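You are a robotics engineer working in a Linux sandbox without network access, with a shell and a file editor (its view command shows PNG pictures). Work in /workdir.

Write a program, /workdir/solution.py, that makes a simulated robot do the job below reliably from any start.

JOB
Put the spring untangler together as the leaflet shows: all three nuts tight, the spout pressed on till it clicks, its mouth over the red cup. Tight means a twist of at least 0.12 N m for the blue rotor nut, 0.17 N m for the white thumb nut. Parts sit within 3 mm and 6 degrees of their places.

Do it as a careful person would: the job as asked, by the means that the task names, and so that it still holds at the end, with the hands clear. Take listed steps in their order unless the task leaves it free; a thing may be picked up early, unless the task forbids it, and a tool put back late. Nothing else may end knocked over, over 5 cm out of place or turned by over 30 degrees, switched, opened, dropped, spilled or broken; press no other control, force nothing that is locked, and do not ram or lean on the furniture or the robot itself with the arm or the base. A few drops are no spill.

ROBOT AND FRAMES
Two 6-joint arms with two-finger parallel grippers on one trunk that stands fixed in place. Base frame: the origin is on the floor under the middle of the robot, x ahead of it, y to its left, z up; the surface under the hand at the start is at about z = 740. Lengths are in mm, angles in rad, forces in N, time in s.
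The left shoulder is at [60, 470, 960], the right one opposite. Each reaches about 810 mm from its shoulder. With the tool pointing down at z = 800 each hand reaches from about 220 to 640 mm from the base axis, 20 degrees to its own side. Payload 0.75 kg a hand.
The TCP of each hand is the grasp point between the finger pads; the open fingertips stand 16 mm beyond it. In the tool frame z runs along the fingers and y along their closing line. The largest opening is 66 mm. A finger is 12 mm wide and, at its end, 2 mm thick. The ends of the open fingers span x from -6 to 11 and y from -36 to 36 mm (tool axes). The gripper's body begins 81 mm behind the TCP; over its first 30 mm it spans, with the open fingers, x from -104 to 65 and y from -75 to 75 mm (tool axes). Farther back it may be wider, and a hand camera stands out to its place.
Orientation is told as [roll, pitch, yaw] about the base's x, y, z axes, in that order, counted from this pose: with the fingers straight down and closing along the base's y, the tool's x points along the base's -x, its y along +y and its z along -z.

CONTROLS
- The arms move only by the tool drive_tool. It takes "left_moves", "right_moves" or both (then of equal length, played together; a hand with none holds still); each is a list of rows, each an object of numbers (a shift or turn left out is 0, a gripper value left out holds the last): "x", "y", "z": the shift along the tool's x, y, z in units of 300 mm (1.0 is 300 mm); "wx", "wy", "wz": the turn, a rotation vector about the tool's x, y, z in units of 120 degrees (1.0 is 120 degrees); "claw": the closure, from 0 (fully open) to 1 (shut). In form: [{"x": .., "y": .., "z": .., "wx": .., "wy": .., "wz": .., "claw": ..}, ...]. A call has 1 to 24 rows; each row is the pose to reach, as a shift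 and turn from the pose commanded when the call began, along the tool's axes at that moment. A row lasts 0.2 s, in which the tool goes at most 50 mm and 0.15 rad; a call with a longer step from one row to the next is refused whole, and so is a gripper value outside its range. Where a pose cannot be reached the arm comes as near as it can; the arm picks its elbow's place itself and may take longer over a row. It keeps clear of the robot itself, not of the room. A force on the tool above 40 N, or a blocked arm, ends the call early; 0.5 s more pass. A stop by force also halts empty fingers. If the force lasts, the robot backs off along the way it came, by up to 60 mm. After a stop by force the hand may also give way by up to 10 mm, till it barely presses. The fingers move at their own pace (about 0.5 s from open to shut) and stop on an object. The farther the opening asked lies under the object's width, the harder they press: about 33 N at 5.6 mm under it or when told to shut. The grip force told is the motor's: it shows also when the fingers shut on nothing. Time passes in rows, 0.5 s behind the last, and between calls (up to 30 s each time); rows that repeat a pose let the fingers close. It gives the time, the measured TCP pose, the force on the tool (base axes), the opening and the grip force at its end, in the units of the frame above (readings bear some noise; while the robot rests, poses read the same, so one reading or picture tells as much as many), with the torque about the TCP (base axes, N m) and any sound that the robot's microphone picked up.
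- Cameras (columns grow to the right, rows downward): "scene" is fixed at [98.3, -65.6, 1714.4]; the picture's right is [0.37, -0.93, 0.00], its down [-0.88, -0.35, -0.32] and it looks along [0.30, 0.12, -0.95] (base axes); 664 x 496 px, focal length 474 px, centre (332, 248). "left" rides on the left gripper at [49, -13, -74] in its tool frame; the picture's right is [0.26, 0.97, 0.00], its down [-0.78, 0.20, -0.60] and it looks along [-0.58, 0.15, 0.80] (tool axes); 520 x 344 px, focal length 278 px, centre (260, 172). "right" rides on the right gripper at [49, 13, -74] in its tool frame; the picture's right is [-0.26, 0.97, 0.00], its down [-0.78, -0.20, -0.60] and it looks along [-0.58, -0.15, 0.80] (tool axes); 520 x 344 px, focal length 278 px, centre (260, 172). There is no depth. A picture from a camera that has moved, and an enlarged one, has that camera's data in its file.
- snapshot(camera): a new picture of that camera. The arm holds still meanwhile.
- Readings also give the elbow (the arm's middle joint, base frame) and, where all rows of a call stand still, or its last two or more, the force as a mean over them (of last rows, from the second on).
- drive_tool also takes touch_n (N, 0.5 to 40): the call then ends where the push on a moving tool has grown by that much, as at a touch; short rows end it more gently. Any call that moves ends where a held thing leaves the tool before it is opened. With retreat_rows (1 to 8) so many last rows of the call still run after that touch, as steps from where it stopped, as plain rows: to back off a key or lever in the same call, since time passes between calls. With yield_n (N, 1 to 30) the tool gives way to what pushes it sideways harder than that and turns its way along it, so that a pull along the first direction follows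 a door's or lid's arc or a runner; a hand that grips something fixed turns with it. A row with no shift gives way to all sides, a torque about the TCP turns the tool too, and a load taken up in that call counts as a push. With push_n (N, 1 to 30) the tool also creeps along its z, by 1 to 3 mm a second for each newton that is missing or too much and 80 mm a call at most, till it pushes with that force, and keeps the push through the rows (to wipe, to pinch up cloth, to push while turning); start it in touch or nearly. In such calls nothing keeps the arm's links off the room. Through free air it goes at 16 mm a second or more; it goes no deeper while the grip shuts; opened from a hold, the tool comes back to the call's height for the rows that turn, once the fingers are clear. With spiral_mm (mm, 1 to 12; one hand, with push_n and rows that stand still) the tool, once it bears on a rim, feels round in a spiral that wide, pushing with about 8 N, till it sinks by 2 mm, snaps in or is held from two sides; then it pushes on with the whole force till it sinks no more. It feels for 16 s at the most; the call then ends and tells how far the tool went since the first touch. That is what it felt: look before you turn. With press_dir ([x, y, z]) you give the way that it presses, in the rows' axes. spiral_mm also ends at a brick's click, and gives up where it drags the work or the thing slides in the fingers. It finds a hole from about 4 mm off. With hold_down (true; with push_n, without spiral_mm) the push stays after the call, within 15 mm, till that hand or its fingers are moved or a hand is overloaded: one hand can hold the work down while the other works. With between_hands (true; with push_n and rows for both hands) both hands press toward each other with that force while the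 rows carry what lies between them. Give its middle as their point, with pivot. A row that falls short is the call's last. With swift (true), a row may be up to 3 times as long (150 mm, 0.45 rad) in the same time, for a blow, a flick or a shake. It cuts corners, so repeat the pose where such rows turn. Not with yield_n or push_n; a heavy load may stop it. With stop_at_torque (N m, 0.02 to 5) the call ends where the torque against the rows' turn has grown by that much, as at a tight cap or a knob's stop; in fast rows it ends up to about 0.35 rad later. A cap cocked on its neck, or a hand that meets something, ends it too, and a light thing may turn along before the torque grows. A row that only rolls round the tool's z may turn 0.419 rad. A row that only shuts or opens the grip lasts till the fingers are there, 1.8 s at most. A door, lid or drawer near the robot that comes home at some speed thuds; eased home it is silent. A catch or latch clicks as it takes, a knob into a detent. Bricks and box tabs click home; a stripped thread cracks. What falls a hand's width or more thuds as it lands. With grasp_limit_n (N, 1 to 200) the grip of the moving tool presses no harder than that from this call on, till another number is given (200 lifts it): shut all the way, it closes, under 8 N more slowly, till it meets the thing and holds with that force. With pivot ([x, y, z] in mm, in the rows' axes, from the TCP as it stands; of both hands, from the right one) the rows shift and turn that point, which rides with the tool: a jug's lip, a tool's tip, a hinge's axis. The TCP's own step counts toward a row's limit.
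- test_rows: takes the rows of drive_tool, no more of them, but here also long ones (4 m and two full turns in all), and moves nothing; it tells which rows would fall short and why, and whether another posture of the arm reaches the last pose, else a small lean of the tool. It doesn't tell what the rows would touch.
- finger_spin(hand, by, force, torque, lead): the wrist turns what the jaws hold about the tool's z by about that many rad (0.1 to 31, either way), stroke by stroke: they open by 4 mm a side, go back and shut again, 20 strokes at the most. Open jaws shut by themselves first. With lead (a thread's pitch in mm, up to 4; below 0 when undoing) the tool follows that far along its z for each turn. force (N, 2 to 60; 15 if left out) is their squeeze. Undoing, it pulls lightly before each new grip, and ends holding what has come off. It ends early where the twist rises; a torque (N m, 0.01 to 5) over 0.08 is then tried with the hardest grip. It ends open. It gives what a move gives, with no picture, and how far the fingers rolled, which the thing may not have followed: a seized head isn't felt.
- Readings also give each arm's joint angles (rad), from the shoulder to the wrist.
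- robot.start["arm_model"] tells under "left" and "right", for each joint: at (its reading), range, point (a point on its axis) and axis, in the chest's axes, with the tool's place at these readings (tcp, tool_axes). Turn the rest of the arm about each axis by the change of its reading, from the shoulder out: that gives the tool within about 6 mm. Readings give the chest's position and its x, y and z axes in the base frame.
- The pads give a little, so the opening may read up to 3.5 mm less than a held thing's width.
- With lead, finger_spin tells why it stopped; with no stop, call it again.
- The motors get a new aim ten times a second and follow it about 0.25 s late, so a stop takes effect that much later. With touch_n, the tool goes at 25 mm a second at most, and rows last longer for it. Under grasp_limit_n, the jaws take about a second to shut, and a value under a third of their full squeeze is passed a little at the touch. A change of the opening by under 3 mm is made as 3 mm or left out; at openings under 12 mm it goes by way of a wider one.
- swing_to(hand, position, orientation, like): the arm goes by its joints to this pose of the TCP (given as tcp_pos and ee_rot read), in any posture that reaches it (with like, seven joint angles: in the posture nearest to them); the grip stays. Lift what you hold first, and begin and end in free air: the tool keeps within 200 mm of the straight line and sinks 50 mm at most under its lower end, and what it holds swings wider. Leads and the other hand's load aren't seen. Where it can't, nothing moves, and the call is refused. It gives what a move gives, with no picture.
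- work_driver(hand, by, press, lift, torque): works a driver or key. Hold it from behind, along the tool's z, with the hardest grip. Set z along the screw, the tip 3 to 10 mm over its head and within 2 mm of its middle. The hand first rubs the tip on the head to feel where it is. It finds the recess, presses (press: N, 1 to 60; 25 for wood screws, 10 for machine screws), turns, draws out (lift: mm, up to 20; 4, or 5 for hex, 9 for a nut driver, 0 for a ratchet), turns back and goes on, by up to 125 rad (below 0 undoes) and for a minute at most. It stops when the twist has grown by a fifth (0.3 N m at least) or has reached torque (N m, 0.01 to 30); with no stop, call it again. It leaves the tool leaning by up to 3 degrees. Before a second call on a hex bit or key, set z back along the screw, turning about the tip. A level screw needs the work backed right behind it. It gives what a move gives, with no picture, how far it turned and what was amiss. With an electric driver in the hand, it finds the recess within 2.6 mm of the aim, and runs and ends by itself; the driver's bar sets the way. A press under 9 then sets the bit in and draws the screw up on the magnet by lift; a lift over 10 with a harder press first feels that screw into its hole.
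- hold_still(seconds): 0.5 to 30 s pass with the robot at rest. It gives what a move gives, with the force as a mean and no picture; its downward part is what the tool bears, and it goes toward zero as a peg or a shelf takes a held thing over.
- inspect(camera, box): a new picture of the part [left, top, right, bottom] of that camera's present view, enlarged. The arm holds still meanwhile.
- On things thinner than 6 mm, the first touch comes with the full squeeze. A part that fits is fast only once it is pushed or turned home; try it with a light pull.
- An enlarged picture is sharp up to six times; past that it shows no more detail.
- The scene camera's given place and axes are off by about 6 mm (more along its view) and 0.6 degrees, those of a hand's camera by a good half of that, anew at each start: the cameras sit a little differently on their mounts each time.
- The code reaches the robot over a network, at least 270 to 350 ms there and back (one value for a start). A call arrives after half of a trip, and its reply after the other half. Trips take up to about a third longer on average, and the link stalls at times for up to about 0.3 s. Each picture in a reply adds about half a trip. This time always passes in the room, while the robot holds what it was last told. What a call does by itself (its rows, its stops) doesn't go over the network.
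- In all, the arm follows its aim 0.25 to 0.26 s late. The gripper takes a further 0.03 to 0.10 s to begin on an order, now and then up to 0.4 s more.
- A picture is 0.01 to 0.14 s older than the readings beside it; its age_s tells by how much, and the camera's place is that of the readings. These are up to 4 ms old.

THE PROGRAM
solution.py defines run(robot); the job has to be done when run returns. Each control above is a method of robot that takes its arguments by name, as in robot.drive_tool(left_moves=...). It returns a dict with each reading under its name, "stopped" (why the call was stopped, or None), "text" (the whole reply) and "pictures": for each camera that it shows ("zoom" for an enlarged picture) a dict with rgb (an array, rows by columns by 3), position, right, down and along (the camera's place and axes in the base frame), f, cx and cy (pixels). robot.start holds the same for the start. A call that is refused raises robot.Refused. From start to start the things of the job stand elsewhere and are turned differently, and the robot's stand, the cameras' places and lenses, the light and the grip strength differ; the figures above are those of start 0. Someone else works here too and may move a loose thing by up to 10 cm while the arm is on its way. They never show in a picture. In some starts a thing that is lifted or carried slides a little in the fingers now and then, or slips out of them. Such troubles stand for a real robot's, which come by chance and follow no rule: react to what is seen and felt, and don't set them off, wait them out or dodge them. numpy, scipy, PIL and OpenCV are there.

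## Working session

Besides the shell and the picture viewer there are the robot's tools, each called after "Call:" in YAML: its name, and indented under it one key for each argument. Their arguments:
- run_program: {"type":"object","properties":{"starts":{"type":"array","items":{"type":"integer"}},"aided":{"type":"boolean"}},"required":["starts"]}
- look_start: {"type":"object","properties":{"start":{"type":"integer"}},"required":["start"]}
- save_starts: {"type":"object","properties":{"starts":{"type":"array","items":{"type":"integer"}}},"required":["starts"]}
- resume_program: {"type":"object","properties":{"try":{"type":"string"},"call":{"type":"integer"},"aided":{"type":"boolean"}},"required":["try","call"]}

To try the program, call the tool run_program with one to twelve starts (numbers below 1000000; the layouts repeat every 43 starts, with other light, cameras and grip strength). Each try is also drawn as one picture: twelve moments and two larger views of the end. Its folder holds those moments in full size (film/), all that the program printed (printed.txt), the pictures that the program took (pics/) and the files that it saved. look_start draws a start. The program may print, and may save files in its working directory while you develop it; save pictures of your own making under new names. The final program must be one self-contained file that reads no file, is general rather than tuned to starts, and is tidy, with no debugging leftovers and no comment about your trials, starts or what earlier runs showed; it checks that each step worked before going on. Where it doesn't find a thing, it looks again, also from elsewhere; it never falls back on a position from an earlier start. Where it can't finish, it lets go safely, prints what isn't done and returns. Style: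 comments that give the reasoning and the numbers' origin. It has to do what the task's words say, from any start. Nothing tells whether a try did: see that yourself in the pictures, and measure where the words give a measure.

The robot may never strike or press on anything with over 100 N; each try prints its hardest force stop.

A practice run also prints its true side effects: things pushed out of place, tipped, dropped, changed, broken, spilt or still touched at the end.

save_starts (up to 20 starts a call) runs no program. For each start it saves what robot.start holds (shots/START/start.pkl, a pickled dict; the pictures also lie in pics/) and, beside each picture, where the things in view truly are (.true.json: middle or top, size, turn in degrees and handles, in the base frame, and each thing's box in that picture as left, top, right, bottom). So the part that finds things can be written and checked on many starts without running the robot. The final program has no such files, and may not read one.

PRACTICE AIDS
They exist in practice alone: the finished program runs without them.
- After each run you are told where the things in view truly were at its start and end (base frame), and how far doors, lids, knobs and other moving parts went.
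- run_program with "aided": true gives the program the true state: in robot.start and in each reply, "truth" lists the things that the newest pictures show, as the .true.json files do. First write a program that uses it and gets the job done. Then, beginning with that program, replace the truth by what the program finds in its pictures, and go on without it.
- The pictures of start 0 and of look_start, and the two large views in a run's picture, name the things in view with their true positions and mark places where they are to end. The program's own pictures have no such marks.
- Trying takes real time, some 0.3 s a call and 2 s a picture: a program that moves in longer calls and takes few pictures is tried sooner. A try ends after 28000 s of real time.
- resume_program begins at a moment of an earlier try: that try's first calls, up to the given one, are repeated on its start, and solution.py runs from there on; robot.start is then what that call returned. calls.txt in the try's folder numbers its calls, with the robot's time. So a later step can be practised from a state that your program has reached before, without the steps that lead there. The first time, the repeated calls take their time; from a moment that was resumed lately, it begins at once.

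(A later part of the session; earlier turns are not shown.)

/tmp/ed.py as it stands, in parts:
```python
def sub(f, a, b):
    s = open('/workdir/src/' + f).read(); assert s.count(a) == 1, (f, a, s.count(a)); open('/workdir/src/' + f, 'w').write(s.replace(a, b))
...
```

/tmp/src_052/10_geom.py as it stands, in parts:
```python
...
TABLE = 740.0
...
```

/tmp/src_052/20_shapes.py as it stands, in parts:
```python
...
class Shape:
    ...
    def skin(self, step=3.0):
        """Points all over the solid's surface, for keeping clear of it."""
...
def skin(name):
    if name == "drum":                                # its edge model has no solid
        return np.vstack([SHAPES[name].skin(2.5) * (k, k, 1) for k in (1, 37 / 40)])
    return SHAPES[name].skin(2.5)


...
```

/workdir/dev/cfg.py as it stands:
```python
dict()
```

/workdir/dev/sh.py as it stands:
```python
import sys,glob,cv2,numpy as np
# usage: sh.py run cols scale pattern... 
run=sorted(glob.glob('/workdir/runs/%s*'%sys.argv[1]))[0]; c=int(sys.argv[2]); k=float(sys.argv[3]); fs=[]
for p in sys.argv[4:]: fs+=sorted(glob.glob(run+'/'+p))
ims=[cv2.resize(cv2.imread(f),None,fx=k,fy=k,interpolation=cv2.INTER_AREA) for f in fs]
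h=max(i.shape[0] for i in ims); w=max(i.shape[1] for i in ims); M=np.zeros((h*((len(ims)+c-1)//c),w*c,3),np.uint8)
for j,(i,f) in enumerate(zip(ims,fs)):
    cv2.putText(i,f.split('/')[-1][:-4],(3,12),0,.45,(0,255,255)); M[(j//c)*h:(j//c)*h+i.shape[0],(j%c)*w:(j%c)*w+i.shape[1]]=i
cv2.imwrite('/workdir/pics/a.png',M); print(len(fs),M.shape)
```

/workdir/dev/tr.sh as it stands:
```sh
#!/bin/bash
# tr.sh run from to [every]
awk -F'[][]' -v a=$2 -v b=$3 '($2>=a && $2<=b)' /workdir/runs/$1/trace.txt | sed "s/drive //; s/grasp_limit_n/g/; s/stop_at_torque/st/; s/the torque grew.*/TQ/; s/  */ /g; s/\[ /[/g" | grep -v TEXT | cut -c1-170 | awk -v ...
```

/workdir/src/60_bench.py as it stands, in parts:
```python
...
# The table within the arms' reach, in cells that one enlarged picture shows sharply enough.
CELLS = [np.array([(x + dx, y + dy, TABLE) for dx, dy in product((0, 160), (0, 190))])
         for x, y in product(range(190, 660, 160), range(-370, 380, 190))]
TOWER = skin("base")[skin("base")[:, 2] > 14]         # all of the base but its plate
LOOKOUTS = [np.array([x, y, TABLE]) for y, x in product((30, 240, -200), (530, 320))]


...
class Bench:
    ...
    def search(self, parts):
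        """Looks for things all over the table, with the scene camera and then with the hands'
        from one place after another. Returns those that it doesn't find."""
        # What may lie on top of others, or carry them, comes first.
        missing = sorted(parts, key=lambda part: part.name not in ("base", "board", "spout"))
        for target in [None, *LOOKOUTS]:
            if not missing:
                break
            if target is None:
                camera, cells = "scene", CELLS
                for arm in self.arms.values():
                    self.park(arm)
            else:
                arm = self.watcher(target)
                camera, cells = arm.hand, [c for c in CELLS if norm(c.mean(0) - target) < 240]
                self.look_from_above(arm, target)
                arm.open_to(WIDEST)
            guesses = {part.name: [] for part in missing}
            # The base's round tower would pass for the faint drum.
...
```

```bash
cd /workdir; sed -n 140,378p src/20_shapes.py; python3 dev/sh.py 054_start299 3 0.6 '044[56]*' 2>&1 | tail -2
```

```text
ROD_Y, DISH_X, DISH_FLOOR, DISH_TOP = 52.0, 92.0, 72.0, 78.0
ROTOR_HEIGHT, DRUM_HEIGHT, LID_THICK = 16.0, 70.0, 8.0
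LID_TOP = RING_TOP + DRUM_HEIGHT + LID_THICK
SOCKET_X, SOCKET_TOP, SPIGOT_X, SPIGOT_TOP = -18.0, 22.0, 24.0, 20.0
SPOUT_RISE, SPOUT_SPAN, SPOUT_COLLAR, FUNNEL_SUNK = 33.0, 67.0, 15.7, 17.0
PLATE = np.array([(-58, -62), (126, -62), (126, 62), (-58, 62)], float)


def base_shape():
    """Origin on the table under the shaft; x points to the cup's dish."""
    s = Shape()
    for a, b in zip(PLATE, np.roll(PLATE, 1, 0)):
        s.line((*a, 10), (*b, 10), step=4)
    s.block((-58, -62, 0), (126, 62, 10))
    s.paint("grey", [(x, y, 10) for x in range(-48, 120, 24) for y in (-52, -26, 26, 52)])
    s.cone(0, 0, 10, 66, 41.9)                                                     # motor
    s.circle(0, 0, 11, 41.8, step=4)
    s.paint_ring("blue", 0, 0, 22, 41.7, 16, (1, 0))
    s.cone(0, 0, 66, RING_TOP, 47, outline=False)
    s.circle(0, 0, 66, 47, step=4)
    s.circle(0, 0, RING_TOP, 47, step=3)
    s.cone(0, 0, 70, DISC_TOP, 36, outline=False)
    s.circle(0, 0, DISC_TOP, 36, step=3)
    s.paint_ring("grey", 0, 0, DISC_TOP, 26, 12)
    s.block((-10, -61, 65), (10, 61, 71.4))                                        # the rods' ears
    for side in (1, -1):
        corners = [(x, side * y, 71.4) for x, y in ((-10, 47), (-10, 61), (10, 61), (10, 47))]
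        for a, b in zip(corners, corners[1:]):
            s.line(a, b)
        s.cone(0, side * ROD_Y, RING_TOP, ROD_TIP - 1, 2.8)
        s.circle(0, side * ROD_Y, ROD_TIP, 2)
    s.cone(0, 0, 75, COLLAR_TOP, 7, outline=False)                                 # shaft
    s.circle(0, 0, COLLAR_TOP, 7)
    s.cone(0, 0, COLLAR_TOP, 95.4, 3.9)
    s.cone(0, 0, 95.4, SHAFT_TIP - 1, 2.8)
    s.circle(0, 0, SHAFT_TIP, 2)
    s.cone(DISH_X, 0, 10, 66, 11.9)                                                # dish
    s.cone(DISH_X, 0, 66, DISH_TOP, 28.5)
    s.circle(DISH_X, 0, 66, 28.5, step=3)
    s.circle(DISH_X, 0, DISH_TOP + 0.4, 28.5, step=3)
    s.circle(DISH_X, 0, DISH_TOP - 0.4, 24.7, step=3)
    s.paint_ring("grey", DISH_X, 0, DISH_TOP, 14, 6)
    return s


def rotor_shape():
    s = Shape()
    s.cone(0, 0, 0, 4, 29, outline=False)
    s.circle(0, 0, 4, 29)
    s.cone(0, 0, 4, ROTOR_HEIGHT, 9)
    s.circle(0, 0, ROTOR_HEIGHT, 9, step=1)
    s.circle(0, 0, ROTOR_HEIGHT, 4.15, step=1)
    s.block((-28, -1.5, 0), (28, 1.5, 14))
    s.block((-1.5, -28, 0), (1.5, 28, 14))
    for k in range(4):
        for side in (1.5, -1.5):
            s.line(rz(k * PI / 2) @ (10, side, 14), rz(k * PI / 2) @ (28, side, 14))
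    s.paint_ring("orange", 0, 0, 4, 24, 16)
    s.paint_ring("orange", 0, 0, ROTOR_HEIGHT, 6.5, 6)
    s.bottom("orange", 29, 4.15)
    return s


def nut_shape(colour, r, height, boss):
    s = Shape()
    s.cone(0, 0, 0, 5.6, boss, outline=False)
    s.cone(0, 0, 5.6, height, r)
    s.circle(0, 0, height, r, step=1)
    s.circle(0, 0, 5.6, r)
    s.circle(0, 0, height, 3.05, step=0.6)
    s.paint_ring(colour, 0, 0, height, r - 2.5, 12)
    s.paint_ring(colour, 0, 0, height, 5.5, 6)
    s.paint_ring(colour, 0, 0, 10, r, 10, (1, 0))
    s.paint("dark", [(0, 0, height), (0, 0, 0)], [UP, -UP])
    s.bottom(colour, boss, 3.05)
    return s


def drum_shape():
    s = Shape()
    s.cone(0, 0, 0, DRUM_HEIGHT, 40, solid=False)              # one sees through it
    for z, r in product((0, DRUM_HEIGHT), (37, 40)):
        s.circle(0, 0, z, r, step=2.5)
    for z in (15, 35, 55):
        s.paint_ring("glass", 0, 0, z, 40, 14, (1, 0))
    return s


def lid_shape():
    """The spigot for the spout lies toward +x, the funnel's socket toward -x."""
    s, big, small = Shape(), 43.0, 9.1
    a = np.arcsin((big - small) / ROD_Y)
    for half in (0, PI):
        s.circle(0, 0, LID_THICK, big, half - a, half + a)
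        s.circle(0, ROD_Y * np.cos(half), LID_THICK, small, half + a, half + PI - a)
        s.circle(0, ROD_Y * np.cos(half), LID_THICK, 3.85, step=0.8)
        for side in (1, -1):
            s.line(rz(half) @ (side * big * np.cos(a), big * np.sin(a), LID_THICK),
                   rz(half) @ (side * small * np.cos(a), ROD_Y + small * np.sin(a), LID_THICK))
    s.underside = Shape()
    s.underside.edge(s.points * (1, 1, 0), s.tangents)
    s.underside.circle(SOCKET_X, 0, 0, 9.35)
    s.underside.circle(SPIGOT_X, 0, 0, 4.75, step=1)
    for t in np.linspace(-1, 1, 17):
        s.cone(0, t * ROD_Y, 0, LID_THICK, big - (big - small) * abs(t), outline=False)
    s.cone(SOCKET_X, 0, LID_THICK, SOCKET_TOP, 12.4, outline=False)
    s.circle(SOCKET_X, 0, SOCKET_TOP, 12.4)
    s.circle(SOCKET_X, 0, SOCKET_TOP, 9.35)
    s.cone(SPIGOT_X, 0, LID_THICK, SPIGOT_TOP - 1, 7.9)
    s.circle(SPIGOT_X, 0, SPIGOT_TOP, 7.0, step=1)
    s.circle(SPIGOT_X, 0, SPIGOT_TOP, 4.75, step=1)
    s.paint("dark", [(x * k, y, LID_THICK) for k in (1, -1) for x, y in
                     ((3, 0), (36, 12), (36, -12), (24, 28), (24, -28), (8, 24), (8, -24),
                      (10, 44), (10, -44))])
    s.paint_ring("grey", SPIGOT_X, 0, SPIGOT_TOP, 6.2, 6)
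    s.paint_ring("dark", 0, 0, 0, 34, 10, (0, -1))
    return s


def cup_shape():
    s = Shape()
    s.cone(0, 0, 0, 48, 24)
    s.circle(0, 0, 48, 24, step=1.5)
    s.circle(0, 0, 48, 21.8, step=1.5)
    s.circle(0, 0, 0, 24)
    s.paint_ring("red", 0, 0, 48, 19, 12)
    for z in (8, 36):
        s.paint_ring("red", 0, 0, z, 24, 12, (1, 0))
    s.paint_ring("red", 0, 0, 0, 16, 10, (0, -1))
    return s


def funnel_shape():
    s = Shape()
    s.cone(0, 0, 0, 13, 8)
    s.cone(0, 0, 13, 42, 9, 28)
    s.cone(0, 0, 42, 52, 28)
    s.circle(0, 0, 52, 28, step=1.5)
    s.circle(0, 0, 52, 25.8, step=1.5)
    s.circle(0, 0, 42, 28)
    s.paint_ring("yellow", 0, 0, 52, 23, 14)
    s.paint_ring("yellow", 0, 0, 52, 12, 6)
    for z, r in ((6, 8), (20, 13.6), (34, 22.8), (46, 28)):
        s.paint_ring("yellow", 0, 0, z, r, 10, (1, -0.6 * (13 < z < 42)))
    s.bottom("yellow", 7.7, 5.5)
    return s


def spout_shape():
    """Origin in the mouth of the collar that goes on the lid; x points to the outlet."""
    s, r, inner, outer, mouth = Shape(), 7.9, 10.0, 16.0, -8.0
    path = [((0, 0, z), UP) for z in np.linspace(SPOUT_COLLAR + 1.5, SPOUT_RISE - inner, 3)]
    path += [((inner * (1 - np.cos(a)), 0, SPOUT_RISE - inner * (1 - np.sin(a))),
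              (np.sin(a), 0, np.cos(a))) for a in np.linspace(0, PI / 2, 9)[1:-1]]
    path += [((x, 0, SPOUT_RISE), (1, 0, 0)) for x in np.linspace(inner, SPOUT_SPAN - outer, 18)]
    path += [((SPOUT_SPAN - outer * (1 - np.sin(a)), 0, SPOUT_RISE - outer * (1 - np.cos(a))),
              (np.cos(a), 0, -np.sin(a))) for a in np.linspace(0, PI / 2, 11)[1:-1]]
    middle, along = (np.array(v, float) for v in zip(*path))
    s.pipes.append((middle, along, r))
    s.balls += [(centre, r - 0.2) for centre in middle]
    s.cone(0, 0, 0, SPOUT_COLLAR, 11)
    s.cone(SPOUT_SPAN, 0, mouth, SPOUT_RISE - outer, r)
    s.circle(0, 0, 0, 11, step=1.5)
    s.circle(0, 0, SPOUT_COLLAR, 11, step=1.5)
    s.circle(SPOUT_SPAN, 0, mouth, r, step=1.5)
    inside = [*middle[::2], *[(SPOUT_SPAN, 0, z) for z in (-3, 2, 7, 12)],
              *[(x, 0, z) for x in (-6, 0, 6) for z in (4, 11)]]
    s.paint("white", inside, (0, 0, 0))                       # no normal: seen from any side
    return s


def board_shape():
    """The wooden peg board: no part of the job, but parts may lie on or against it."""
    s, corners = Shape(), np.array([(-49, -62), (49, -62), (49, 62), (-49, 62)])
    for a, b in zip(corners, np.roll(corners, 1, 0)):
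        s.line((*a, 12), (*b, 12))
    s.block((-49, -62, 0), (49, 62, 12))
    for x, y, low, top, r in ((-10.8, 28.3, 12, 26, 4.7), (-31, -40, 12, 25.6, 11),
                              (-31, -40, 25.6, 38, 6.5), (36.2, -41.4, 12, 20.5, 10.3)):
        s.cone(x, y, low, top, r, outline=False)
        s.circle(x, y, top, r, step=2.5)
    s.paint("wood", [(x, y, 12) for x in range(-40, 41, 20) for y in range(-52, 53, 26)])
    return s


SHAPES = {"base": base_shape(), "board": board_shape(), "rotor": rotor_shape(),
          "drum": drum_shape(), "lid": lid_shape(), "cup": cup_shape(), "funnel": funnel_shape(),
          "spout": spout_shape(), "blue nut": nut_shape("blue", 11.5, 14, 7.2),
          "white nut": nut_shape("white", 12.1, 15, 7.6)}


@lru_cache(maxsize=None)
def skin(name):
    if name == "drum":                                # its edge model has no solid
        return np.vstack([SHAPES[name].skin(2.5) * (k, k, 1) for k in (1, 37 / 40)])
    return SHAPES[name].skin(2.5)


def size_of(name):
    return np.ptp(skin(name), axis=0).max() / 2


def colour_of(name):
    colours = SHAPES[name].colours
    return max(colours, key=colours.count)


def middle_of(name, T):
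    points = skin(name)
    return apply(T, (points.min(0) + points.max(0)) / 2)


FINGER_TIP, PAD_X, WIDEST = 16.0, 3.4, 66.0


@lru_cache(maxsize=None)
def fingers_shape(opening):
    """Both fingers in the tool frame: wedges whose middle lies PAD_X off the wrist's axis."""
    s = Shape()
    for side in (1, -1):
        def corner(back, across, outer):
            half, y = ((5.0 + 0.21 * back, min(1.8 + 0.43 * back, 26)) if outer
                       else (4.6 + 0.35 * back, 0.095 * back))
            return PAD_X + across * min(half, 28), side * (opening / 2 + y), FINGER_TIP - back
        s.hull([corner(*c) for c in product((0, 56, 67, 92), (1, -1), (0, 1))])
        s.line(corner(0.1, 1, 0), corner(0.4, -1, 0), step=1.5)
        s.line(corner(1, 1, 1), corner(33, 1, 1), step=1.5)
        s.line(corner(1, -1, 0), corner(30, -1, 0), step=1.5)
    return s


def hand_shape():
    """The gripper behind the fingers: rail, camera, the block opposite it, and the wrist."""
    s = Shape()
    s.block((-25, -76, -112), (28, 76, -76))
    s.block((25, -28, -105), (66, 28, -67))
    s.block((-114, -28, -150), (-25, 28, -100))
    s.block((-40, -42, -240), (40, 42, -112))
    return s
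    h=max(i.shape[0] for i in ims); w=max(i.shape[1] for i in ims); M=np.zeros((h*((len(ims)+c-1)//c),w*c,3),np.uint8)
ValueError: max() iterable argument is empty
```

```bash
cd /workdir; python3 - <<'E'
import sys; sys.path.insert(0,'dev')
from ed import *
sub('60_bench.py','''CELLS = [np.array([(x + dx, y + dy, TABLE) for dx, dy in product((0, 160), (0, 190))])
         for x, y in product(range(190, 660, 160), range(-370, 380, 190))]
TOWER = skin("base")[skin("base")[:, 2] > 14]         # all of the base but its plate
LOOKOUTS = [np.array([x, y, TABLE]) for y, x in product((30, 240, -200), (530, 320))]
''','''CELLS = [np.array([(x + dx, y + dy, TABLE) for dx, dy in product((0, 160), (0, 200))])
         for x, y in product(range(190, 660, 160), range(-560, 440, 200))]
TOWER = skin("base")[skin("base")[:, 2] > 14]         # all of the base but its plate
# Another kit lies at the far right, with parts of like colours. That side is searched last.
LOOKOUTS = [np.array([x, y, TABLE]) for x, y in [(530, 30), (320, 30), (530, 270), (320, 270),
                                                 (530, -190), (320, -190), (430, -460)]]
''')
sub('60_bench.py','''                camera, cells = "scene", CELLS
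''','''                camera, cells = "scene", [cell for cell in CELLS if cell[0, 1] > -400]
''')
E
echo "dict(resume=('054_start299',405))" > dev/cfg.py; ./build.sh dev/full.py; sed -n 400,408p runs/054_start299/calls.txt | cut -c1-150
```

```text
3171 solution.py
400 662.9 s drive_tool
401 664.3 s drive_tool
402 666.6 s drive_tool
403 668.4 s drive_tool
404 668.7 s inspect
405 669.4 s inspect
406 674.0 s drive_tool
407 674.3 s snapshot
408 679.8 s drive_tool
```

Call:
resume_program:
  try: "054_start299"
  call: 405

```text
start 299: the program ran to its end; ended at 2102 s after 1222 calls; force stops 0; side effects: unt lid on the floor; picture: runs/055_start299/film.png
truly, at the start (base frame, mm): untangler base middle [452.0, 146.0, 823.0], turned -105.0 degrees; orange rotor middle [271.0, 214.0, 748.0], turned -87.0 degrees; clear drum middle [491.0, 330.0, 775.0], turned 129.0 degrees; black drum lid middle [350.0, 331.0, 751.0], turned -86.0 degrees; red catch cup middle [359.0, -116.0, 764.0], turned -142.0 degrees; yellow funnel middle [538.0, -41.0, 778.0], turned 52.0 degrees; blue rotor nut middle [278.0, 15.0, 747.0], turned 116.0 degrees; white thumb nut middle [355.0, -22.0, 747.0], turned 135.0 degrees; white thumb nut middle [571.0, 167.0, 747.0], turned -154.0 degrees; grey outlet spout middle [322.0, 89.0, 749.0], turned 117.0 degrees; brass thumb nut middle [413.0, -183.0, 747.0], turned -90.0 degrees; peg board middle [490.0, -35.0, 759.0], turned -92.0 degrees; ram bar middle [350.0, -240.0, 747.0], turned -90.0 degrees; steel lever middle [280.0, -243.0, 754.0], turned 180.0 degrees; red spacer middle [473.0, -185.0, 750.0], turned -90.0 degrees; brass thumb nut middle [413.0, -243.0, 747.0], turned -90.0 degrees
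truly, at the end (base frame, mm): untangler base middle [397.0, 169.0, 823.0], turned -93.0 degrees; orange rotor middle [398.0, 202.0, 829.0], turned 13.0 degrees; clear drum middle [398.0, 202.0, 847.0], turned 139.0 degrees; black drum lid middle [853.0, 476.0, 11.0], turned -97.0 degrees; red catch cup middle [359.0, -116.0, 764.0], turned -142.0 degrees; yellow funnel middle [538.0, -41.0, 778.0], turned 52.0 degrees; blue rotor nut middle [398.0, 203.0, 844.0], turned 75.0 degrees; white thumb nut middle [355.0, -22.0, 747.0], turned 135.0 degrees; white thumb nut middle [571.0, 167.0, 747.0], turned -154.0 degrees; grey outlet spout middle [279.0, -57.0, 749.0], turned 151.0 degrees; black ball knob middle [280.0, -390.0, 753.0], turned -90.0 degrees; brass die middle [350.0, -390.0, 751.0], turned -90.0 degrees; steel lever middle [280.0, -243.0, 754.0], turned 180.0 degrees; blue bridge middle [332.0, -560.0, 765.0], turned -90.0 degrees; ram bar middle [350.0, -240.0, 747.0], turned -90.0 degrees; brass thumb nut middle [413.0, -243.0, 747.0], turned -90.0 degrees
[1627 t2102] END at step 6 of 14
```

```bash
cd /workdir; for r in 043_start141 050_start247 052_start270 053_start285 054_start292 054_start293 054_start299 055_start299 037_start65; do echo "=== $r"; n=$(grep -m1 "slipped" runs/$r/log.txt | sed 's/^\[\([0-9]*\).*/\1/'); dev/tr.sh $r $((n-7)) $((n)) | grep -v "watch\|home" | cut -c1-230;  dev/tr.sh $r $((n)) $((n+45)) | grep "fit lid\|fit funnel" | cut -c1-160 | head -6; done
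```

```text
=== 043_start141
[484] fit lid left f450 e0.71 p0.88 a0.49 n243 [-0.26 -0.38 0.25] [0.06 0.15 0.02] [468.32 290.92 739.28] 0.1s
[485] l 6 [465.7 305.4 767.3] F [0.7 -0.6 2.6] M [0.1 0.17 -0.04] o 37.9 0.0 
[486] l 2 [465.3 304.8 767.1] F [1.2 -0.7 4.6] M [0.18 0.09 -0.01] o 23.5 33.3 {'g': 200} 
[487] l 5 [462.8 305.8 777.8] F [1.9 -0.7 -6. ] M [-0.06 -0.19 0.03] o 23.5 33.4 
[488] l 6 [464. 305.3 804.1] F [1.9 0.4 -4.8] M [-0.01 -0.13 0. ] o 23.5 32.9 
[489] fit lid left f377 e0.72 p0.75 a0.58 n165 [1.3 0.08 1.44] [-0.13 -0.89 0.6 ] [466.42 289.31 777.44] 0.1s
[490] l 24 [463.3 304.9 929.8] F [-3.1 1.4 -0.7] M [0. -0.13 -0.01] o 0.0 25.4 stopped in row 7 (left hand): the held thing left the tool; the commanded pose is now the m
[491] l 2 [463.4 305.2 929.8] F [1.2 -1. 1.1] M [0.08 0.08 0.02] o 38.0 0.1 {'g': 200} 
[491] # the lid has slipped out of the fingers
[498] fit funnel scene f3229 e0.97 p0.99 a0.92 n279 [0.05 -0.02 0.43] [-0.13 -0.25 -0. ] [583.64 -116.42 740.43] 0.1s
[511] fit lid scene f3229 e0.71 p1.00 a0.59 n320 [-3.42 -1.15 13.27] [-1.01 0.32 -5.37] [428.42 356.56 748.73] 0.3s
[512] fit lid scene f3229 e0.78 p1.00 a0.71 n341 [-3.8 1.38 -0.88] [0.08 -0.35 5.02] [428.71 356.89 739.12] 0.2s
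[517] fit lid left f490 e0.74 p0.87 a0.69 n229 [-0.6 -0.19 -0.72] [-0.21 -0.13 0.21] [428.37 357.29 739.28] 0.1s
[521] fit lid left f442 e0.73 p0.87 a0.66 n234 [0.21 0.29 -0.55] [-0.24 -0.11 -0.02] [428.61 356.98 739.16] 0.1s
[527] fit lid left f353 e0.64 p0.84 a0.57 n221 [-0.21 0.09 -0.02] [-0.16 -0.26 -0.1 ] [425.9 358.44 776.5 ] 0.1s
=== 050_start247
[632] l 1 [402.5 223.4 765.7] F [0.6 -0.3 1.9] M [0.1 0.14 0.05] o 38.0 0.0 
[633] l 1 [402.3 223. 765.6] F [-2.1 1. 0.4] M [-0.02 -0.13 -0.01] o 38.0 0.1 
[634] l 1 [401.6 222.4 765.5] F [-0.2 0. 0.9] M [0.1 0.06 -0.07] o 38.0 0.1 
[635] l 1 [402.7 222.6 767.2] F [1. -0.8 -3.6] M [-0.04 -0.03 0.08] o 38.0 0.1 
[636] l 2 [403.2 222.7 768.3] F [1.6 -1.1 -0.5] M [-0.01 -0.01 0. ] o 23.9 32.5 {'g': 200} 
[637] l 5 [403.6 222.4 780.9] F [4.1 -2.8 -5.5] M [-0.08 -0.13 0.01] o 23.9 32.7 
[638] l 6 [401.5 224.1 806.4] F [0. -0.3 0. ] M [0. 0.07 0.02] o 0.0 25.4 stopped in row 6 (left hand): the held thing left the tool; the commanded pose is now the measur
[639] l 2 [401.5 224. 806.4] F [0.4 -0.8 0.1] M [0.1 0.1 0.02] o 38.0 0.1 {'g': 200} 
[639] # the lid has slipped out of the fingers
[648] fit lid left f419 e0.26 p0.22 a0.23 n276 [16.77 2.04 17.79] [-9.98 -7.32 7.82] [372.3 80.28 905.72] 0.1s
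[649] fit lid left f406 e0.24 p1.00 a0.17 n181 [2.64 -10.64 -4.6 ] [-45.95 -23.05 0.01] [428.42 121.25 908.54] 0.1s
[650] fit lid left f453 e0.26 p0.33 a0.16 n275 [-0.16 6.3 -0.1 ] [-8.72 -6.21 -7.71] [358.32 90.38 881.83] 0.1s
[651] fit lid left f415 e0.33 p0.81 a0.27 n194 [-15.03 -2.08 -2.98] [-40.21 12.08 5.1 ] [434.3 121.46 878.96] 0.1s
[658] fit funnel scene f4071 e0.94 p0.93 a0.85 n279 [0.12 0. 0.18] [0.01 -0.23 -0. ] [404.6 -277.38 740.18] 0.1s
[671] fit lid scene f4071 e0.67 p1.00 a0.61 n322 [5.85 3.34 8.96] [1.1 -0.49 -4.63] [411.92 223.38 753.04] 0.2s
=== 052_start270
[478] l 2 [469.3 307.6 820.7] F [2.4 0.3 2.7] M [0.12 0.2 -0.03] o 37.7 0.3 
[479] l 5 [468.1 307.6 788.4] F [0.1 -0.5 2. ] M [0.05 0.2 -0.01] o 37.7 0.0 
[480] fit lid left f459 e0.79 p0.93 a0.56 n244 [0.2 -0.11 0.12] [0.11 -0.03 0.04] [470.96 291.76 739.37] 0.1s
[481] l 6 [468.7 306.7 767.7] F [-2.8 0.3 2.8] M [0.1 0.21 -0.03] o 37.7 0.1 
[482] l 2 [469.1 306.4 767.6] F [0.5 0.4 5. ] M [0.09 0.4 -0.04] o 23.5 32.5 {'g': 200} 
[483] l 5 [468.3 306.9 779. ] F [0.6 0.7 -5.4] M [-0.01 -0.21 -0.01] o 23.5 32.7 
[484] l 6 [468.5 306.4 804.4] F [0.4 -0.7 0.9] M [0.06 0.07 -0.06] o 0.0 26.0 stopped in row 6 (left hand): the held thing left the tool; the commanded pose is now the me
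[485] l 2 [468.5 306.4 804.4] F [0.2 -0.3 0.7] M [0.05 0.04 0.02] o 38.0 0.1 {'g': 200} 
[485] # the lid has slipped out of the fingers
[492] fit funnel scene f3148 e0.96 p1.00 a0.87 n278 [-0. 0.01 0.31] [-0.02 -0.12 -0. ] [582.73 -116.85 740.31] 0.4s
[505] fit lid scene f3179 e0.69 p1.00 a0.54 n322 [-3.67 -0.57 11.72] [-0.3 1.01 -6.63] [461.34 297.41 750.28] 0.2s
[506] fit lid scene f3148 e0.80 p1.00 a0.72 n341 [-4.57 1.52 -1.78] [-0.04 -0.27 6.76] [462.3 298.31 738.22] 0.3s
[511] fit lid left f488 e0.81 p0.94 a0.66 n333 [0.12 -0.32 -0.49] [0.05 -0.08 -0.09] [461.6 297.73 739.51] 0.2s
[514] fit lid left f454 e0.79 p0.88 a0.58 n243 [0.38 0.05 -0.27] [0.13 0. 0.08] [461.6 297.47 739.54] 0.1s
[521] fit lid left f387 e0.75 p0.70 a0.55 n169 [-0.26 -0.19 -0.19] [-0. -0.4 -0.15] [461.15 297.83 776.27] 0.1s
=== 053_start285
[157] l 1 [372.6 166. 767.6] F [4.6 -5. -3.5] M [0.15 0.12 0.02] o 38.1 0.0 
[158] l 2 [372.5 166.1 767.9] F [0.3 -1. -0.4] M [-0.18 -0.13 0.01] o 24.0 33.6 {'g': 200} 
[159] l 5 [371.7 166.9 778.6] F [1.3 -2.6 -5. ] M [-0.19 -0.12 0.01] o 24.0 33.1 
[160] l 6 [372.7 166.5 805.6] F [1.4 -1.5 -6. ] M [-0.15 -0.13 0.04] o 24.0 33.3 
[161] fit lid left f379 e0.75 p1.00 a0.59 n189 [-0.63 0.67 0.12] [0.08 -0.23 0.21] [385.31 176.56 777.83] 0.1s
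[163] l 12 [287.2 117.1 800. ] F [0.8 -0.6 0.6] M [0.09 0.14 0.04] o 0.0 26.1 stopped in row 8 (left hand): the held thing left the tool; the commanded pose is now the me
[164] l 2 [286.9 117. 800. ] F [-0.6 -0.5 -0.4] M [0.05 0.13 0.05] o 38.1 0.0 {'g': 200} 
[164] # the lid has slipped out of the fingers
[174] fit funnel scene f3253 e0.96 p0.89 a0.91 n278 [-0.04 0. 0.5 ] [-0.1 -0.04 0. ] [340.7 -281.81 740.5 ] 0.2s
[187] fit lid scene f3256 e0.59 p1.00 a0.41 n319 [4.96 -0.59 3.89] [0.51 1.15 4.7 ] [313.75 140.07 758.11] 0.4s
[188] fit lid scene f3286 e0.73 p1.00 a0.66 n341 [-1.09 4.57 -0.09] [-0.17 0.02 -3.75] [315.22 141.74 739.91] 0.2s
[195] fit lid left f477 e0.86 p0.97 a0.78 n282 [0.22 0.02 0.1 ] [0.14 0.1 -0.13] [315.41 141.82 740.1 ] 0.1s
[198] fit lid left f431 e0.84 p0.81 a0.70 n227 [-0.12 0.09 0.12] [0.2 -0.1 0.08] [315.3 141.85 740.16] 0.1s
[203] fit lid left f364 e0.80 p0.97 a0.66 n180 [-0.2 0.39 0.45] [-0.12 -0.25 -0.18] [314.05 143.68 776.19] 0.1s
=== 054_start292
[538] l 6 [363.3 237.1 768. ] F [0.4 -0.4 2.1] M [0.19 0.13 -0.05] o 38.0 0.1 
[539] l 1 [364.1 236.2 767.4] F [1.9 -1.4 1.9] M [0.08 0.17 0. ] o 38.0 0.0 
[540] l 2 [364.2 236.4 767.3] F [1.8 -0.9 5.4] M [-0.06 0.31 0.01] o 23.1 32.2 {'g': 200} 
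[541] l 5 [362.8 237.6 778.3] F [1.3 -0.7 -6.6] M [-0.13 -0.18 -0.01] o 23.1 32.6 
[542] l 6 [362.5 238.5 803.8] F [0. 1. -7.4] M [-0.21 -0.12 0.05] o 23.1 33.6 
[543] fit lid left f398 e0.75 p1.00 a0.60 n237 [0.25 -0.61 0.16] [-0.02 -0.46 0.27] [368.92 251.4 776.59] 0.2s
[544] l 24 [361.7 238.7 900.8] F [1.4 -1.5 -0.1] M [0.1 0.18 0. ] o 0.0 25.8 stopped in row 5 (left hand): the held thing left the tool; the commanded pose is now the mea
[545] l 2 [361.7 238.7 900.8] F [0.6 -1.3 0.9] M [0.13 0.14 -0.02] o 38.0 0.0 {'g': 200} 
[545] # the lid has slipped out of the fingers
[549] fit lid left f639 e0.26 p0.32 a0.20 n305 [-4.59 2.73 1.76] [-12.75 12.51 -13.01] [391.18 123.57 889.71] 0.2s
[550] fit lid left f525 e0.23 p1.00 a0.10 n218 [9.35 2.66 -10.9 ] [8.53 -5.56 3.02] [346.61 157.37 914.85] 0.1s
[551] fit lid left f498 e0.29 p0.52 a0.23 n300 [13.28 1.64 -7.56] [15.2 -37.37 -0.81] [435.68 106.07 874.39] 0.1s
[558] fit funnel scene f3259 e0.94 p1.00 a0.87 n278 [-0.33 -0.68 0.65] [-0.14 -0.12 0. ] [319.89 -58.52 740.4 ] 0.1s
[571] fit lid scene f3227 e0.73 p1.00 a0.64 n319 [1.17 2.93 14.67] [0.4 -0.39 -4.65] [353.12 225.1 747.33] 0.2s
[572] fit lid scene f3227 e0.78 p1.00 a0.73 n341 [1.35 -2.91 -1.9 ] [0.06 0.02 4.59] [353.19 225.27 738.1 ] 0.2s
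=== 054_start293
[188] l 1 [297. 220.7 790. ] F [4.1 -3.5 -4.2] M [0.05 0.15 0.05] o 38.0 0.0 
[189] fit lid left f457 e0.73 p0.80 a0.51 n247 [0.06 0.07 -0.34] [0.08 0.21 0.06] [298.11 206.03 739.42] 0.2s
[190] l 7 [295.1 222.6 767.3] F [-0.2 -0.5 2.6] M [0.11 0.13 -0.01] o 38.0 0.1 
[191] l 1 [296.7 221.1 766.8] F [1.3 0.3 3. ] M [0.18 0.12 -0.1 ] o 38.0 0.0 
[192] l 2 [296.6 221.2 766.6] F [1.7 -1.9 5.1] M [0.23 -0.01 -0.01] o 23.4 33.0 {'g': 200} 
[193] l 5 [295.3 223.1 779.8] F [1.1 0.1 -6.1] M [-0.15 -0.05 0.03] o 23.4 33.1 
[194] l 6 [295. 222.9 805.4] F [-0.3 -0.5 -0.2] M [0.06 -0.02 -0.05] o 0.0 26.3 stopped in row 6 (left hand): the held thing left the tool; the commanded pose is now the 
[195] l 2 [295. 222.8 805.4] F [-0.3 -0.2 0.7] M [0.2 0.06 -0.05] o 38.0 0.1 {'g': 200} 
[195] # the lid has slipped out of the fingers
[205] fit funnel scene f4071 e0.97 p1.00 a0.91 n279 [0.04 0.02 0.24] [0.09 -0.14 0. ] [493.49 -130.57 752.24] 0.1s
[218] fit lid scene f4076 e0.68 p1.00 a0.55 n320 [-1.07 0.96 8.72] [-0.39 1.07 -4.35] [282.98 218.28 753.28] 0.2s
[219] fit lid scene f4071 e0.81 p1.00 a0.72 n341 [-3.57 -0.12 -1.38] [0.09 -0.21 3.82] [284.24 220.58 738.62] 0.1s
=== 054_start299
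[418] l 1 [351.4 349.2 768.6] F [5.4 -2.1 -4.5] M [0.04 0.13 -0.02] o 38.1 0.1 
[419] l 1 [350.3 349.4 766.9] F [-0.1 -0.1 1.7] M [-0.01 0.07 0. ] o 38.1 0.0 
[420] l 2 [349.7 349.5 766.7] F [-0.5 1.1 3.3] M [-0.12 -0.16 0.01] o 23.4 32.6 {'g': 200} 
[421] l 5 [349. 349.5 780.7] F [0.5 -0.7 -5.8] M [-0.08 -0.1 0.07] o 23.4 33.4 
[422] l 6 [349. 350.3 806.3] F [-0.2 0.4 -6.5] M [-0.07 -0.11 0.02] o 23.4 32.9 
[423] fit lid left f406 e0.77 p0.73 a0.64 n199 [0.29 0.17 0.26] [0.14 -0.37 0.9 ] [351.67 334.74 779.31] 0.1s
[424] l 16 [348.8 351.6 898.8] F [-0.9 -0.1 -0.3] M [-0.03 -0.05 0.03] o 0.0 25.9 stopped in row 5 (left hand): the held thing left the tool; the commanded pose is now th
[425] l 2 [348.8 351.6 898.8] F [-1.5 0.8 -0.3] M [-0.07 -0.11 0.02] o 38.1 0.1 {'g': 200} 
[425] # the lid has slipped out of the fingers
[432] fit funnel scene f3006 e0.97 p0.99 a0.90 n279 [0.08 0.05 0.37] [-0.02 -0.31 -0. ] [542.43 -38.07 752.37] 0.1s
[445] fit lid scene f3009 e0.63 p1.00 a0.53 n321 [22.42 16.31 7.44] [1.18 -1.15 -3.63] [374.84 409.88 754.56] 0.2s
[446] fit lid scene f3006 e0.53 p0.74 a0.40 n341 [19.37 -16.26 2.57] [0.6 0.4 -16.97] [375.7 411.22 742.57] 0.2s
[453] fit lid left f781 e0.09 p0.43 a0.04 n78 [-4.28 -1.78 -0.17] [0.02 0.03 -4. ] [347.81 158.66 749.83] 0.2s
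[454] fit lid left f745 e0.05 p0.00 a0.07 n48 [-17.19 -7.15 -0.27] [-0.03 0.05 0.2 ] [363.62 165.44 772.27] 0.1s
[462] fit lid left f747 e0.29 p0.00 a0.18 n146 [17.41 -13.09 -0.1 ] [-0.15 -0.14 19.31] [255.17 -60.7 762.1 ] 0.2s
=== 055_start299
[418] l 1 [350.9 348.8 768.9] F [3.3 -1.9 -5.1] M [-0.01 -0.17 -0.05] o 38.1 0.1 
[419] l 1 [349.8 348.6 766.3] F [1.2 -0.6 2.9] M [0.01 0.12 0.05] o 38.1 0.1 
[420] l 2 [349.4 348.5 765.9] F [0.2 -0.1 4.4] M [0.05 -0.11 -0.04] o 23.4 33.0 {'g': 200} 
[421] l 5 [347.6 350.3 779.4] F [-0.8 -0.7 -7. ] M [-0.05 -0.11 0.01] o 23.4 32.5 
[422] l 6 [348.5 349.9 805.6] F [0.1 -0.3 -6. ] M [0.01 -0.13 -0.05] o 23.4 33.0 
[423] fit lid left f401 e0.79 p0.73 a0.65 n199 [0.64 -0.14 -0.41] [-0.17 -0.33 1.05] [351.39 335.03 778.86] 0.1s
[424] l 17 [347.8 350.5 892.7] F [-0.8 -0.1 0.8] M [-0.05 -0.05 0.02] o 0.0 26.2 stopped in row 5 (left hand): the held thing left the tool; the commanded pose is now the
[425] l 2 [347.8 350.6 892.7] F [-1.2 1.2 -0.4] M [-0.11 -0.12 0.01] o 38.1 0.2 {'g': 200} 
[425] # the lid has slipped out of the fingers
[432] fit funnel scene f3006 e0.97 p0.99 a0.90 n279 [0.08 0.05 0.37] [-0.01 -0.31 -0. ] [542.43 -38.07 752.37] 0.1s
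[445] fit lid scene f3006 e0.68 p1.00 a0.61 n321 [-0.89 -4.37 10.24] [-0.93 0.8 5.61] [371.19 403.55 751.76] 0.4s
[446] fit lid scene f3006 e0.79 p1.00 a0.65 n341 [-3.06 5.15 -0.52] [0.22 -0.42 3.65] [372.2 404.97 739.48] 0.3s
[453] fit lid left f486 e0.89 p0.65 a0.79 n341 [-0.2 0.47 -0.64] [0.07 0.17 -0.1 ] [372.52 405.04 739.36] 0.3s
[456] fit lid left f478 e0.85 p0.69 a0.68 n270 [0.09 0.13 -0.67] [0.05 0.03 0.01] [372.68 405.12 739.06] 0.1s
[461] fit lid left f408 e0.79 p0.73 a0.64 n197 [-0.75 0.3 -0.08] [-0. -0.28 1.76] [370.43 407.24 778.73] 0.1s
=== 037_start65
[1615] r 2 [665.5 -312. 776.6] F [-5.2 -1. 2.3] M [-0.15 0.11 -0.14] o 65.9 0.0 
[1616] r 2 [664.3 -312. 777.1] F [-5.1 -2.9 2. ] M [0.18 -0.08 0.09] o 65.9 0.0 
[1617] r 2 [664.4 -311.6 777. ] F [-5.6 -1.8 3.3] M [-0.01 -0.03 -0.05] o 53.6 9.6 {'g': 12} 
[1618] r 5 [664.3 -310.5 790.5] F [9.9 4.1 -5.8] M [0.05 -0.14 0.14] o 53.6 9.8 
[1619] r 6 [662.9 -312. 812.2] F [4.2 2.2 -5. ] M [0.12 -0.08 0.06] o 53.6 10.0 
[1620] fit funnel right f411 e0.72 p0.89 a0.65 n115 [-0.77 0.8 0.96] [0.09 -0.08 0. ] [651.29 -272.48 783.35] 0.1s
[1621] r 24 [661.8 -312.8 926.9] F [-1. -0.5 0.1] M [0.04 -0.07 0.05] o 26.9 0.0 stopped in row 6 (right hand): the held thing left the tool; the commanded pose is now th
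[1622] r 2 [661.8 -312.8 926.9] F [-0.3 -0.7 0.1] M [0.04 -0.03 0.04] o 65.9 0.0 {'g': 200} 
[1622] # the funnel has slipped out of the fingers
```

```bash
cd /workdir; grep -v "turned" runs/055_start299/log.txt | cut -c1-200;  dev/tr.sh 055_start299 450 540 | grep -v "watch" | cut -c1-230 | head -90
```

```text
[405 t0] STEP 6 put the lid on
[425 t704]   the lid has slipped out of the fingers
[463 t754]   the lid has slipped out of the fingers
[663 t976]   the lid is nowhere to be seen
[844 t1192]   the lid is nowhere to be seen
[1038 t1410]   the lid is nowhere to be seen
[1233 t1630]   the lid is nowhere to be seen
[1427 t1862]   the lid is nowhere to be seen
[1626 t2090]   the lid is nowhere to be seen
[1627 t2102] END at step 6 of 14
[450] l 2 [367.6 420. 818.7] F [0.1 0.4 0.8] M [-0.05 -0.01 0.06] o 65.9 0.0 
[453] fit lid left f486 e0.89 p0.65 a0.79 n341 [-0.2 0.47 -0.64] [0.07 0.17 -0.1 ] [372.52 405.04 739.36] 0.3s
[454] l 2 [367.1 420.1 818.6] F [-3.1 0.4 1.4] M [0.03 -0.18 -0.04] o 38.1 0.0 
[455] l 5 [369.7 419.8 788. ] F [1.4 -0.2 3.1] M [0.05 0.14 -0.02] o 38.1 0.1 
[455] home True 0
[456] fit lid left f478 e0.85 p0.69 a0.68 n270 [0.09 0.13 -0.67] [0.05 0.03 0.01] [372.68 405.12 739.06] 0.1s
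[457] l 6 [369.3 420.8 767.7] F [1.5 -0.4 3.3] M [0. 0.15 0.01] o 38.1 0.1 
[457] home True 0
[458] l 2 [369.2 421.5 767.7] F [1.6 -1. 4.3] M [0. 0.28 0.04] o 23.4 32.6 {'g': 200} 
[459] l 5 [366.9 421.4 780.5] F [0. -0.3 -6. ] M [-0.04 -0.15 0.01] o 23.4 32.8 
[460] l 6 [368. 422. 807.1] F [0.6 -0.1 -6.2] M [-0.08 -0.1 0.04] o 23.4 32.4 
[461] fit lid left f408 e0.79 p0.73 a0.64 n197 [-0.75 0.3 -0.08] [-0. -0.28 1.76] [370.43 407.24 778.73] 0.1s
[462] l 24 [367.2 423.1 892.4] F [-0.2 0.2 0.4] M [0.1 -0.07 -0.03] o 0.0 25.7 stopped in row 5 (left hand): the held thing left the tool; the commanded pose is now the m
[463] l 2 [367.2 423.1 892.4] F [-0.6 -1.2 -0.7] M [0.05 -0.1 -0.02] o 38.1 0.0 {'g': 200} 
[463] # the lid has slipped out of the fingers
[464] l 21 [249.3 399.9 1100.3] F [0.9 -0.6 -4.6] M [-0.11 -0.15 0. ] o 38.1 0.0 
[465] fit base scene f2132 e0.72 p0.75 a0.65 n1350 [-0.18 -0.15 0.34] [0.05 0.21 -0.05] [401.28 205.19 740.34] 0.3s
[466] fit white nut scene f3006 e0.89 p0.95 a0.74 n134 [0.01 0. -0.01] [0.04 0.15 -0. ] [359.14 -19.79 739.99] 0.2s
[467] fit white nut scene f3006 e0.86 p0.97 a0.73 n135 [-0.03 0.01 0. ] [-0.07 0.22 -0. ] [574.26 170.43 740. ] 0.2s
[468] fit cup scene f3006 e0.97 p0.78 a0.94 n268 [0.16 -0.09 0.22] [-0.28 -0.45 0. ] [363.96 -113.33 740.22] 0.1s
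[469] fit spout scene f3006 e0.66 p0.99 a0.38 n219 [-0.51 1.05 -0.7 ] [0.62 -0.05 -1.27] [302.06 -84.55 754.77] 0.2s
[470] fit funnel scene f3006 e0.97 p0.99 a0.90 n279 [0.08 0.05 0.37] [-0.02 -0.31 -0. ] [542.43 -38.07 752.37] 0.2s
[483] fit lid scene f3006 e0.18 p0.94 a0.05 n322 [7.57 -13.87 -3.78] [0.48 0.49 -8.52] [678.09 441.75 765.78] 0.3s
[484] fit lid scene f3037 e0.13 p0.71 a0.04 n341 [-4.43 23.2 3.59] [-0.41 0. -3.74] [678.3 454.3 743.59] 0.3s
[485] l 15 [368.2 127.3 979.8] F [1.2 0. 3.4] M [0.09 0.06 -0.15] o 38.1 0.2 
[486] l 2 [368.3 128. 978. ] F [-0.9 1.5 1.2] M [-0.07 -0.11 0.14] o 65.9 0.1 
[491] fit lid left f783 e0.11 p0.50 a0.05 n83 [-6.99 0.48 -0.29] [0.05 0.06 -17.84] [349.31 157.19 749.71] 0.2s
[492] fit lid left f583 e0.00 p0.00 a0.00 n0 [-29.04 17.23 -0.46] [0.51 0.49 -3.17] [374.44 172.21 772.46] 0.2s
[493] fit lid left f1292 e0.22 p0.36 a0.15 n253 [13.55 -7.88 2.42] [0.63 0.65 -3.07] [660.17 42.21 759.58] 0.4s
[494] fit lid left f1326 e0.24 p0.39 a0.19 n332 [-0.06 -3.06 -4.97] [-1.3 -1.3 -3.26] [652.94 29.86 735.03] 0.2s
[495] l 24 [313.8 17.3 962.7] F [-3.7 7.3 -1.2] M [-0.14 -0.01 0.06] o 65.9 0.0 
[496] l 20 [302. -9.4 983.8] F [-4.3 13.5 -3.8] M [-0.16 0.02 -0.05] o 65.9 0.0 
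[497] l 2 [302.1 -9.4 984. ] F [-4.2 12.7 -3.1] M [-0.18 0. -0.06] o 65.9 0.0 
[502] fit lid left f705 e0.33 p0.00 a0.18 n179 [-3.69 5.57 2.97] [0. 0.32 4.03] [269.09 -63.59 759.03] 0.2s
[503] fit lid left f733 e0.22 p0.00 a0.13 n157 [-2.83 -5.88 -3.06] [-0.19 -0.03 -8.09] [268.92 -64.49 736.94] 0.1s
[504] fit lid left f810 e0.06 p0.00 a0.12 n47 [0.27 4.63 -0.18] [0.03 0.01 0.66] [270.6 209.87 739.82] 0.2s
[505] fit lid left f996 e0.48 p0.00 a0.12 n98 [4.57 0.47 -0.04] [-0.51 0.33 1.7 ] [296.06 195.95 762.04] 0.2s
[506] fit lid left f985 e0.12 p0.00 a0.17 n18 [-1.66 0. -0.02] [-0. 0. -0.] [239.68 -116.56 739.98] 0.1s
[507] fit lid left f869 e0.00 p0.00 a0.00 n0 [0. 0. 0.] [0. 0. 0.] [215.57 235.98 740. ] 0.0s
[508] l 24 [458.8 257.7 979.9] F [10.3 -3.9 1.1] M [0.08 0.07 -0.01] o 65.9 0.1 
[509] l 6 [462.3 311.9 981.1] F [10. -3.6 1.2] M [0.11 0.16 -0.04] o 65.9 0.0 
[510] l 2 [462.1 311.9 981.1] F [9.8 -2.8 1. ] M [0.09 0.13 -0.05] o 65.9 0.1 
[515] fit lid left f817 e0.11 p0.00 a0.06 n71 [-2. -4.79 -0.11] [-0. 0.02 4.56] [515.19 108.42 762.11] 0.3s
[516] fit lid left f1124 e0.25 p0.99 a0.05 n82 [-1.16 2.39 0.67] [-0.14 0.03 0.8 ] [631.73 434.91 740.67] 0.1s
[517] fit lid left f796 e0.22 p0.00 a0.14 n71 [0.44 0.23 0.37] [-0.01 -0.03 1.63] [506.99 115.05 750.37] 0.2s
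[518] fit lid left f1350 e0.26 p0.31 a0.17 n271 [3.54 11.33 -4.22] [-0.41 -0.05 18.71] [653.39 327.32 735.78] 0.2s
[519] fit lid left f1279 e0.26 p0.00 a0.14 n115 [-19.38 -7.25 2.46] [-0.22 0.51 -20.97] [653.19 368.79 759.54] 0.2s
[520] fit lid left f1224 e0.00 p0.00 a0.00 n0 [0. 0. 0.] [0. 0. 0.] [561.14 57.05 740. ] 0.0s
[521] l 15 [380.3 245.6 997.3] F [-7.8 5.9 -2.7] M [-0.15 -0.08 0. ] o 65.9 0.1 
[522] l 2 [380. 245.4 997.7] F [-7.2 6. -2. ] M [-0.14 -0.11 -0.02] o 65.9 0.1 
[527] fit lid left f785 e0.00 p0.00 a0.00 n0 [7.25 -2.31 -1.17] [0.28 0.64 0.37] [510.63 127.52 763.17] 0.1s
[528] fit lid left f745 e0.26 p0.00 a0.21 n63 [-12.5 4.64 -0.69] [-0.06 0.02 20.62] [479.47 208.33 749.31] 0.2s
[529] fit lid left f824 e0.00 p0.00 a0.00 n0 [0. 0. 0.] [0. 0. 0.] [503.37 125.21 740. ] 0.0s
[530] fit lid left f726 e0.00 p0.00 a0.00 n0 [4.72 15.8 1.14] [-0.09 -0.01 3.82] [488.42 171.37 770.86] 0.1s
[531] l 18 [248.6 399.2 1103.7] F [5.1 -1.7 3.4] M [0.08 -0.03 0.01] o 65.9 0.0 
[532] r 11 [332. -150.6 980.6] F [-2.4 -4.4 0.1] M [-0.17 0.14 -0.1 ] o 48.0 0.0 
[533] r 2 [333.4 -149.6 981.2] F [-0.5 -0.4 0.2] M [-0.18 0.18 -0.07] o 65.9 0.0 
[538] fit lid right f1086 e0.00 p0.00 a0.00 n0 [0. 0. 0.] [0. 0. 0.] [443.72 -334.44 740. ] 0.0s
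[539] fit lid right f1309 e0.48 p0.00 a0.29 n78 [1.25 4.26 0.57] [0.17 0.18 -9.53] [463.24 -347.79 761.43] 0.1s
[540] fit lid right f926 e0.15 p0.00 a0.06 n204 [-9.86 -20.01 -3.59] [-0.7 0.33 -16.62] [453.76 -287.19 765.59] 0.2s
```

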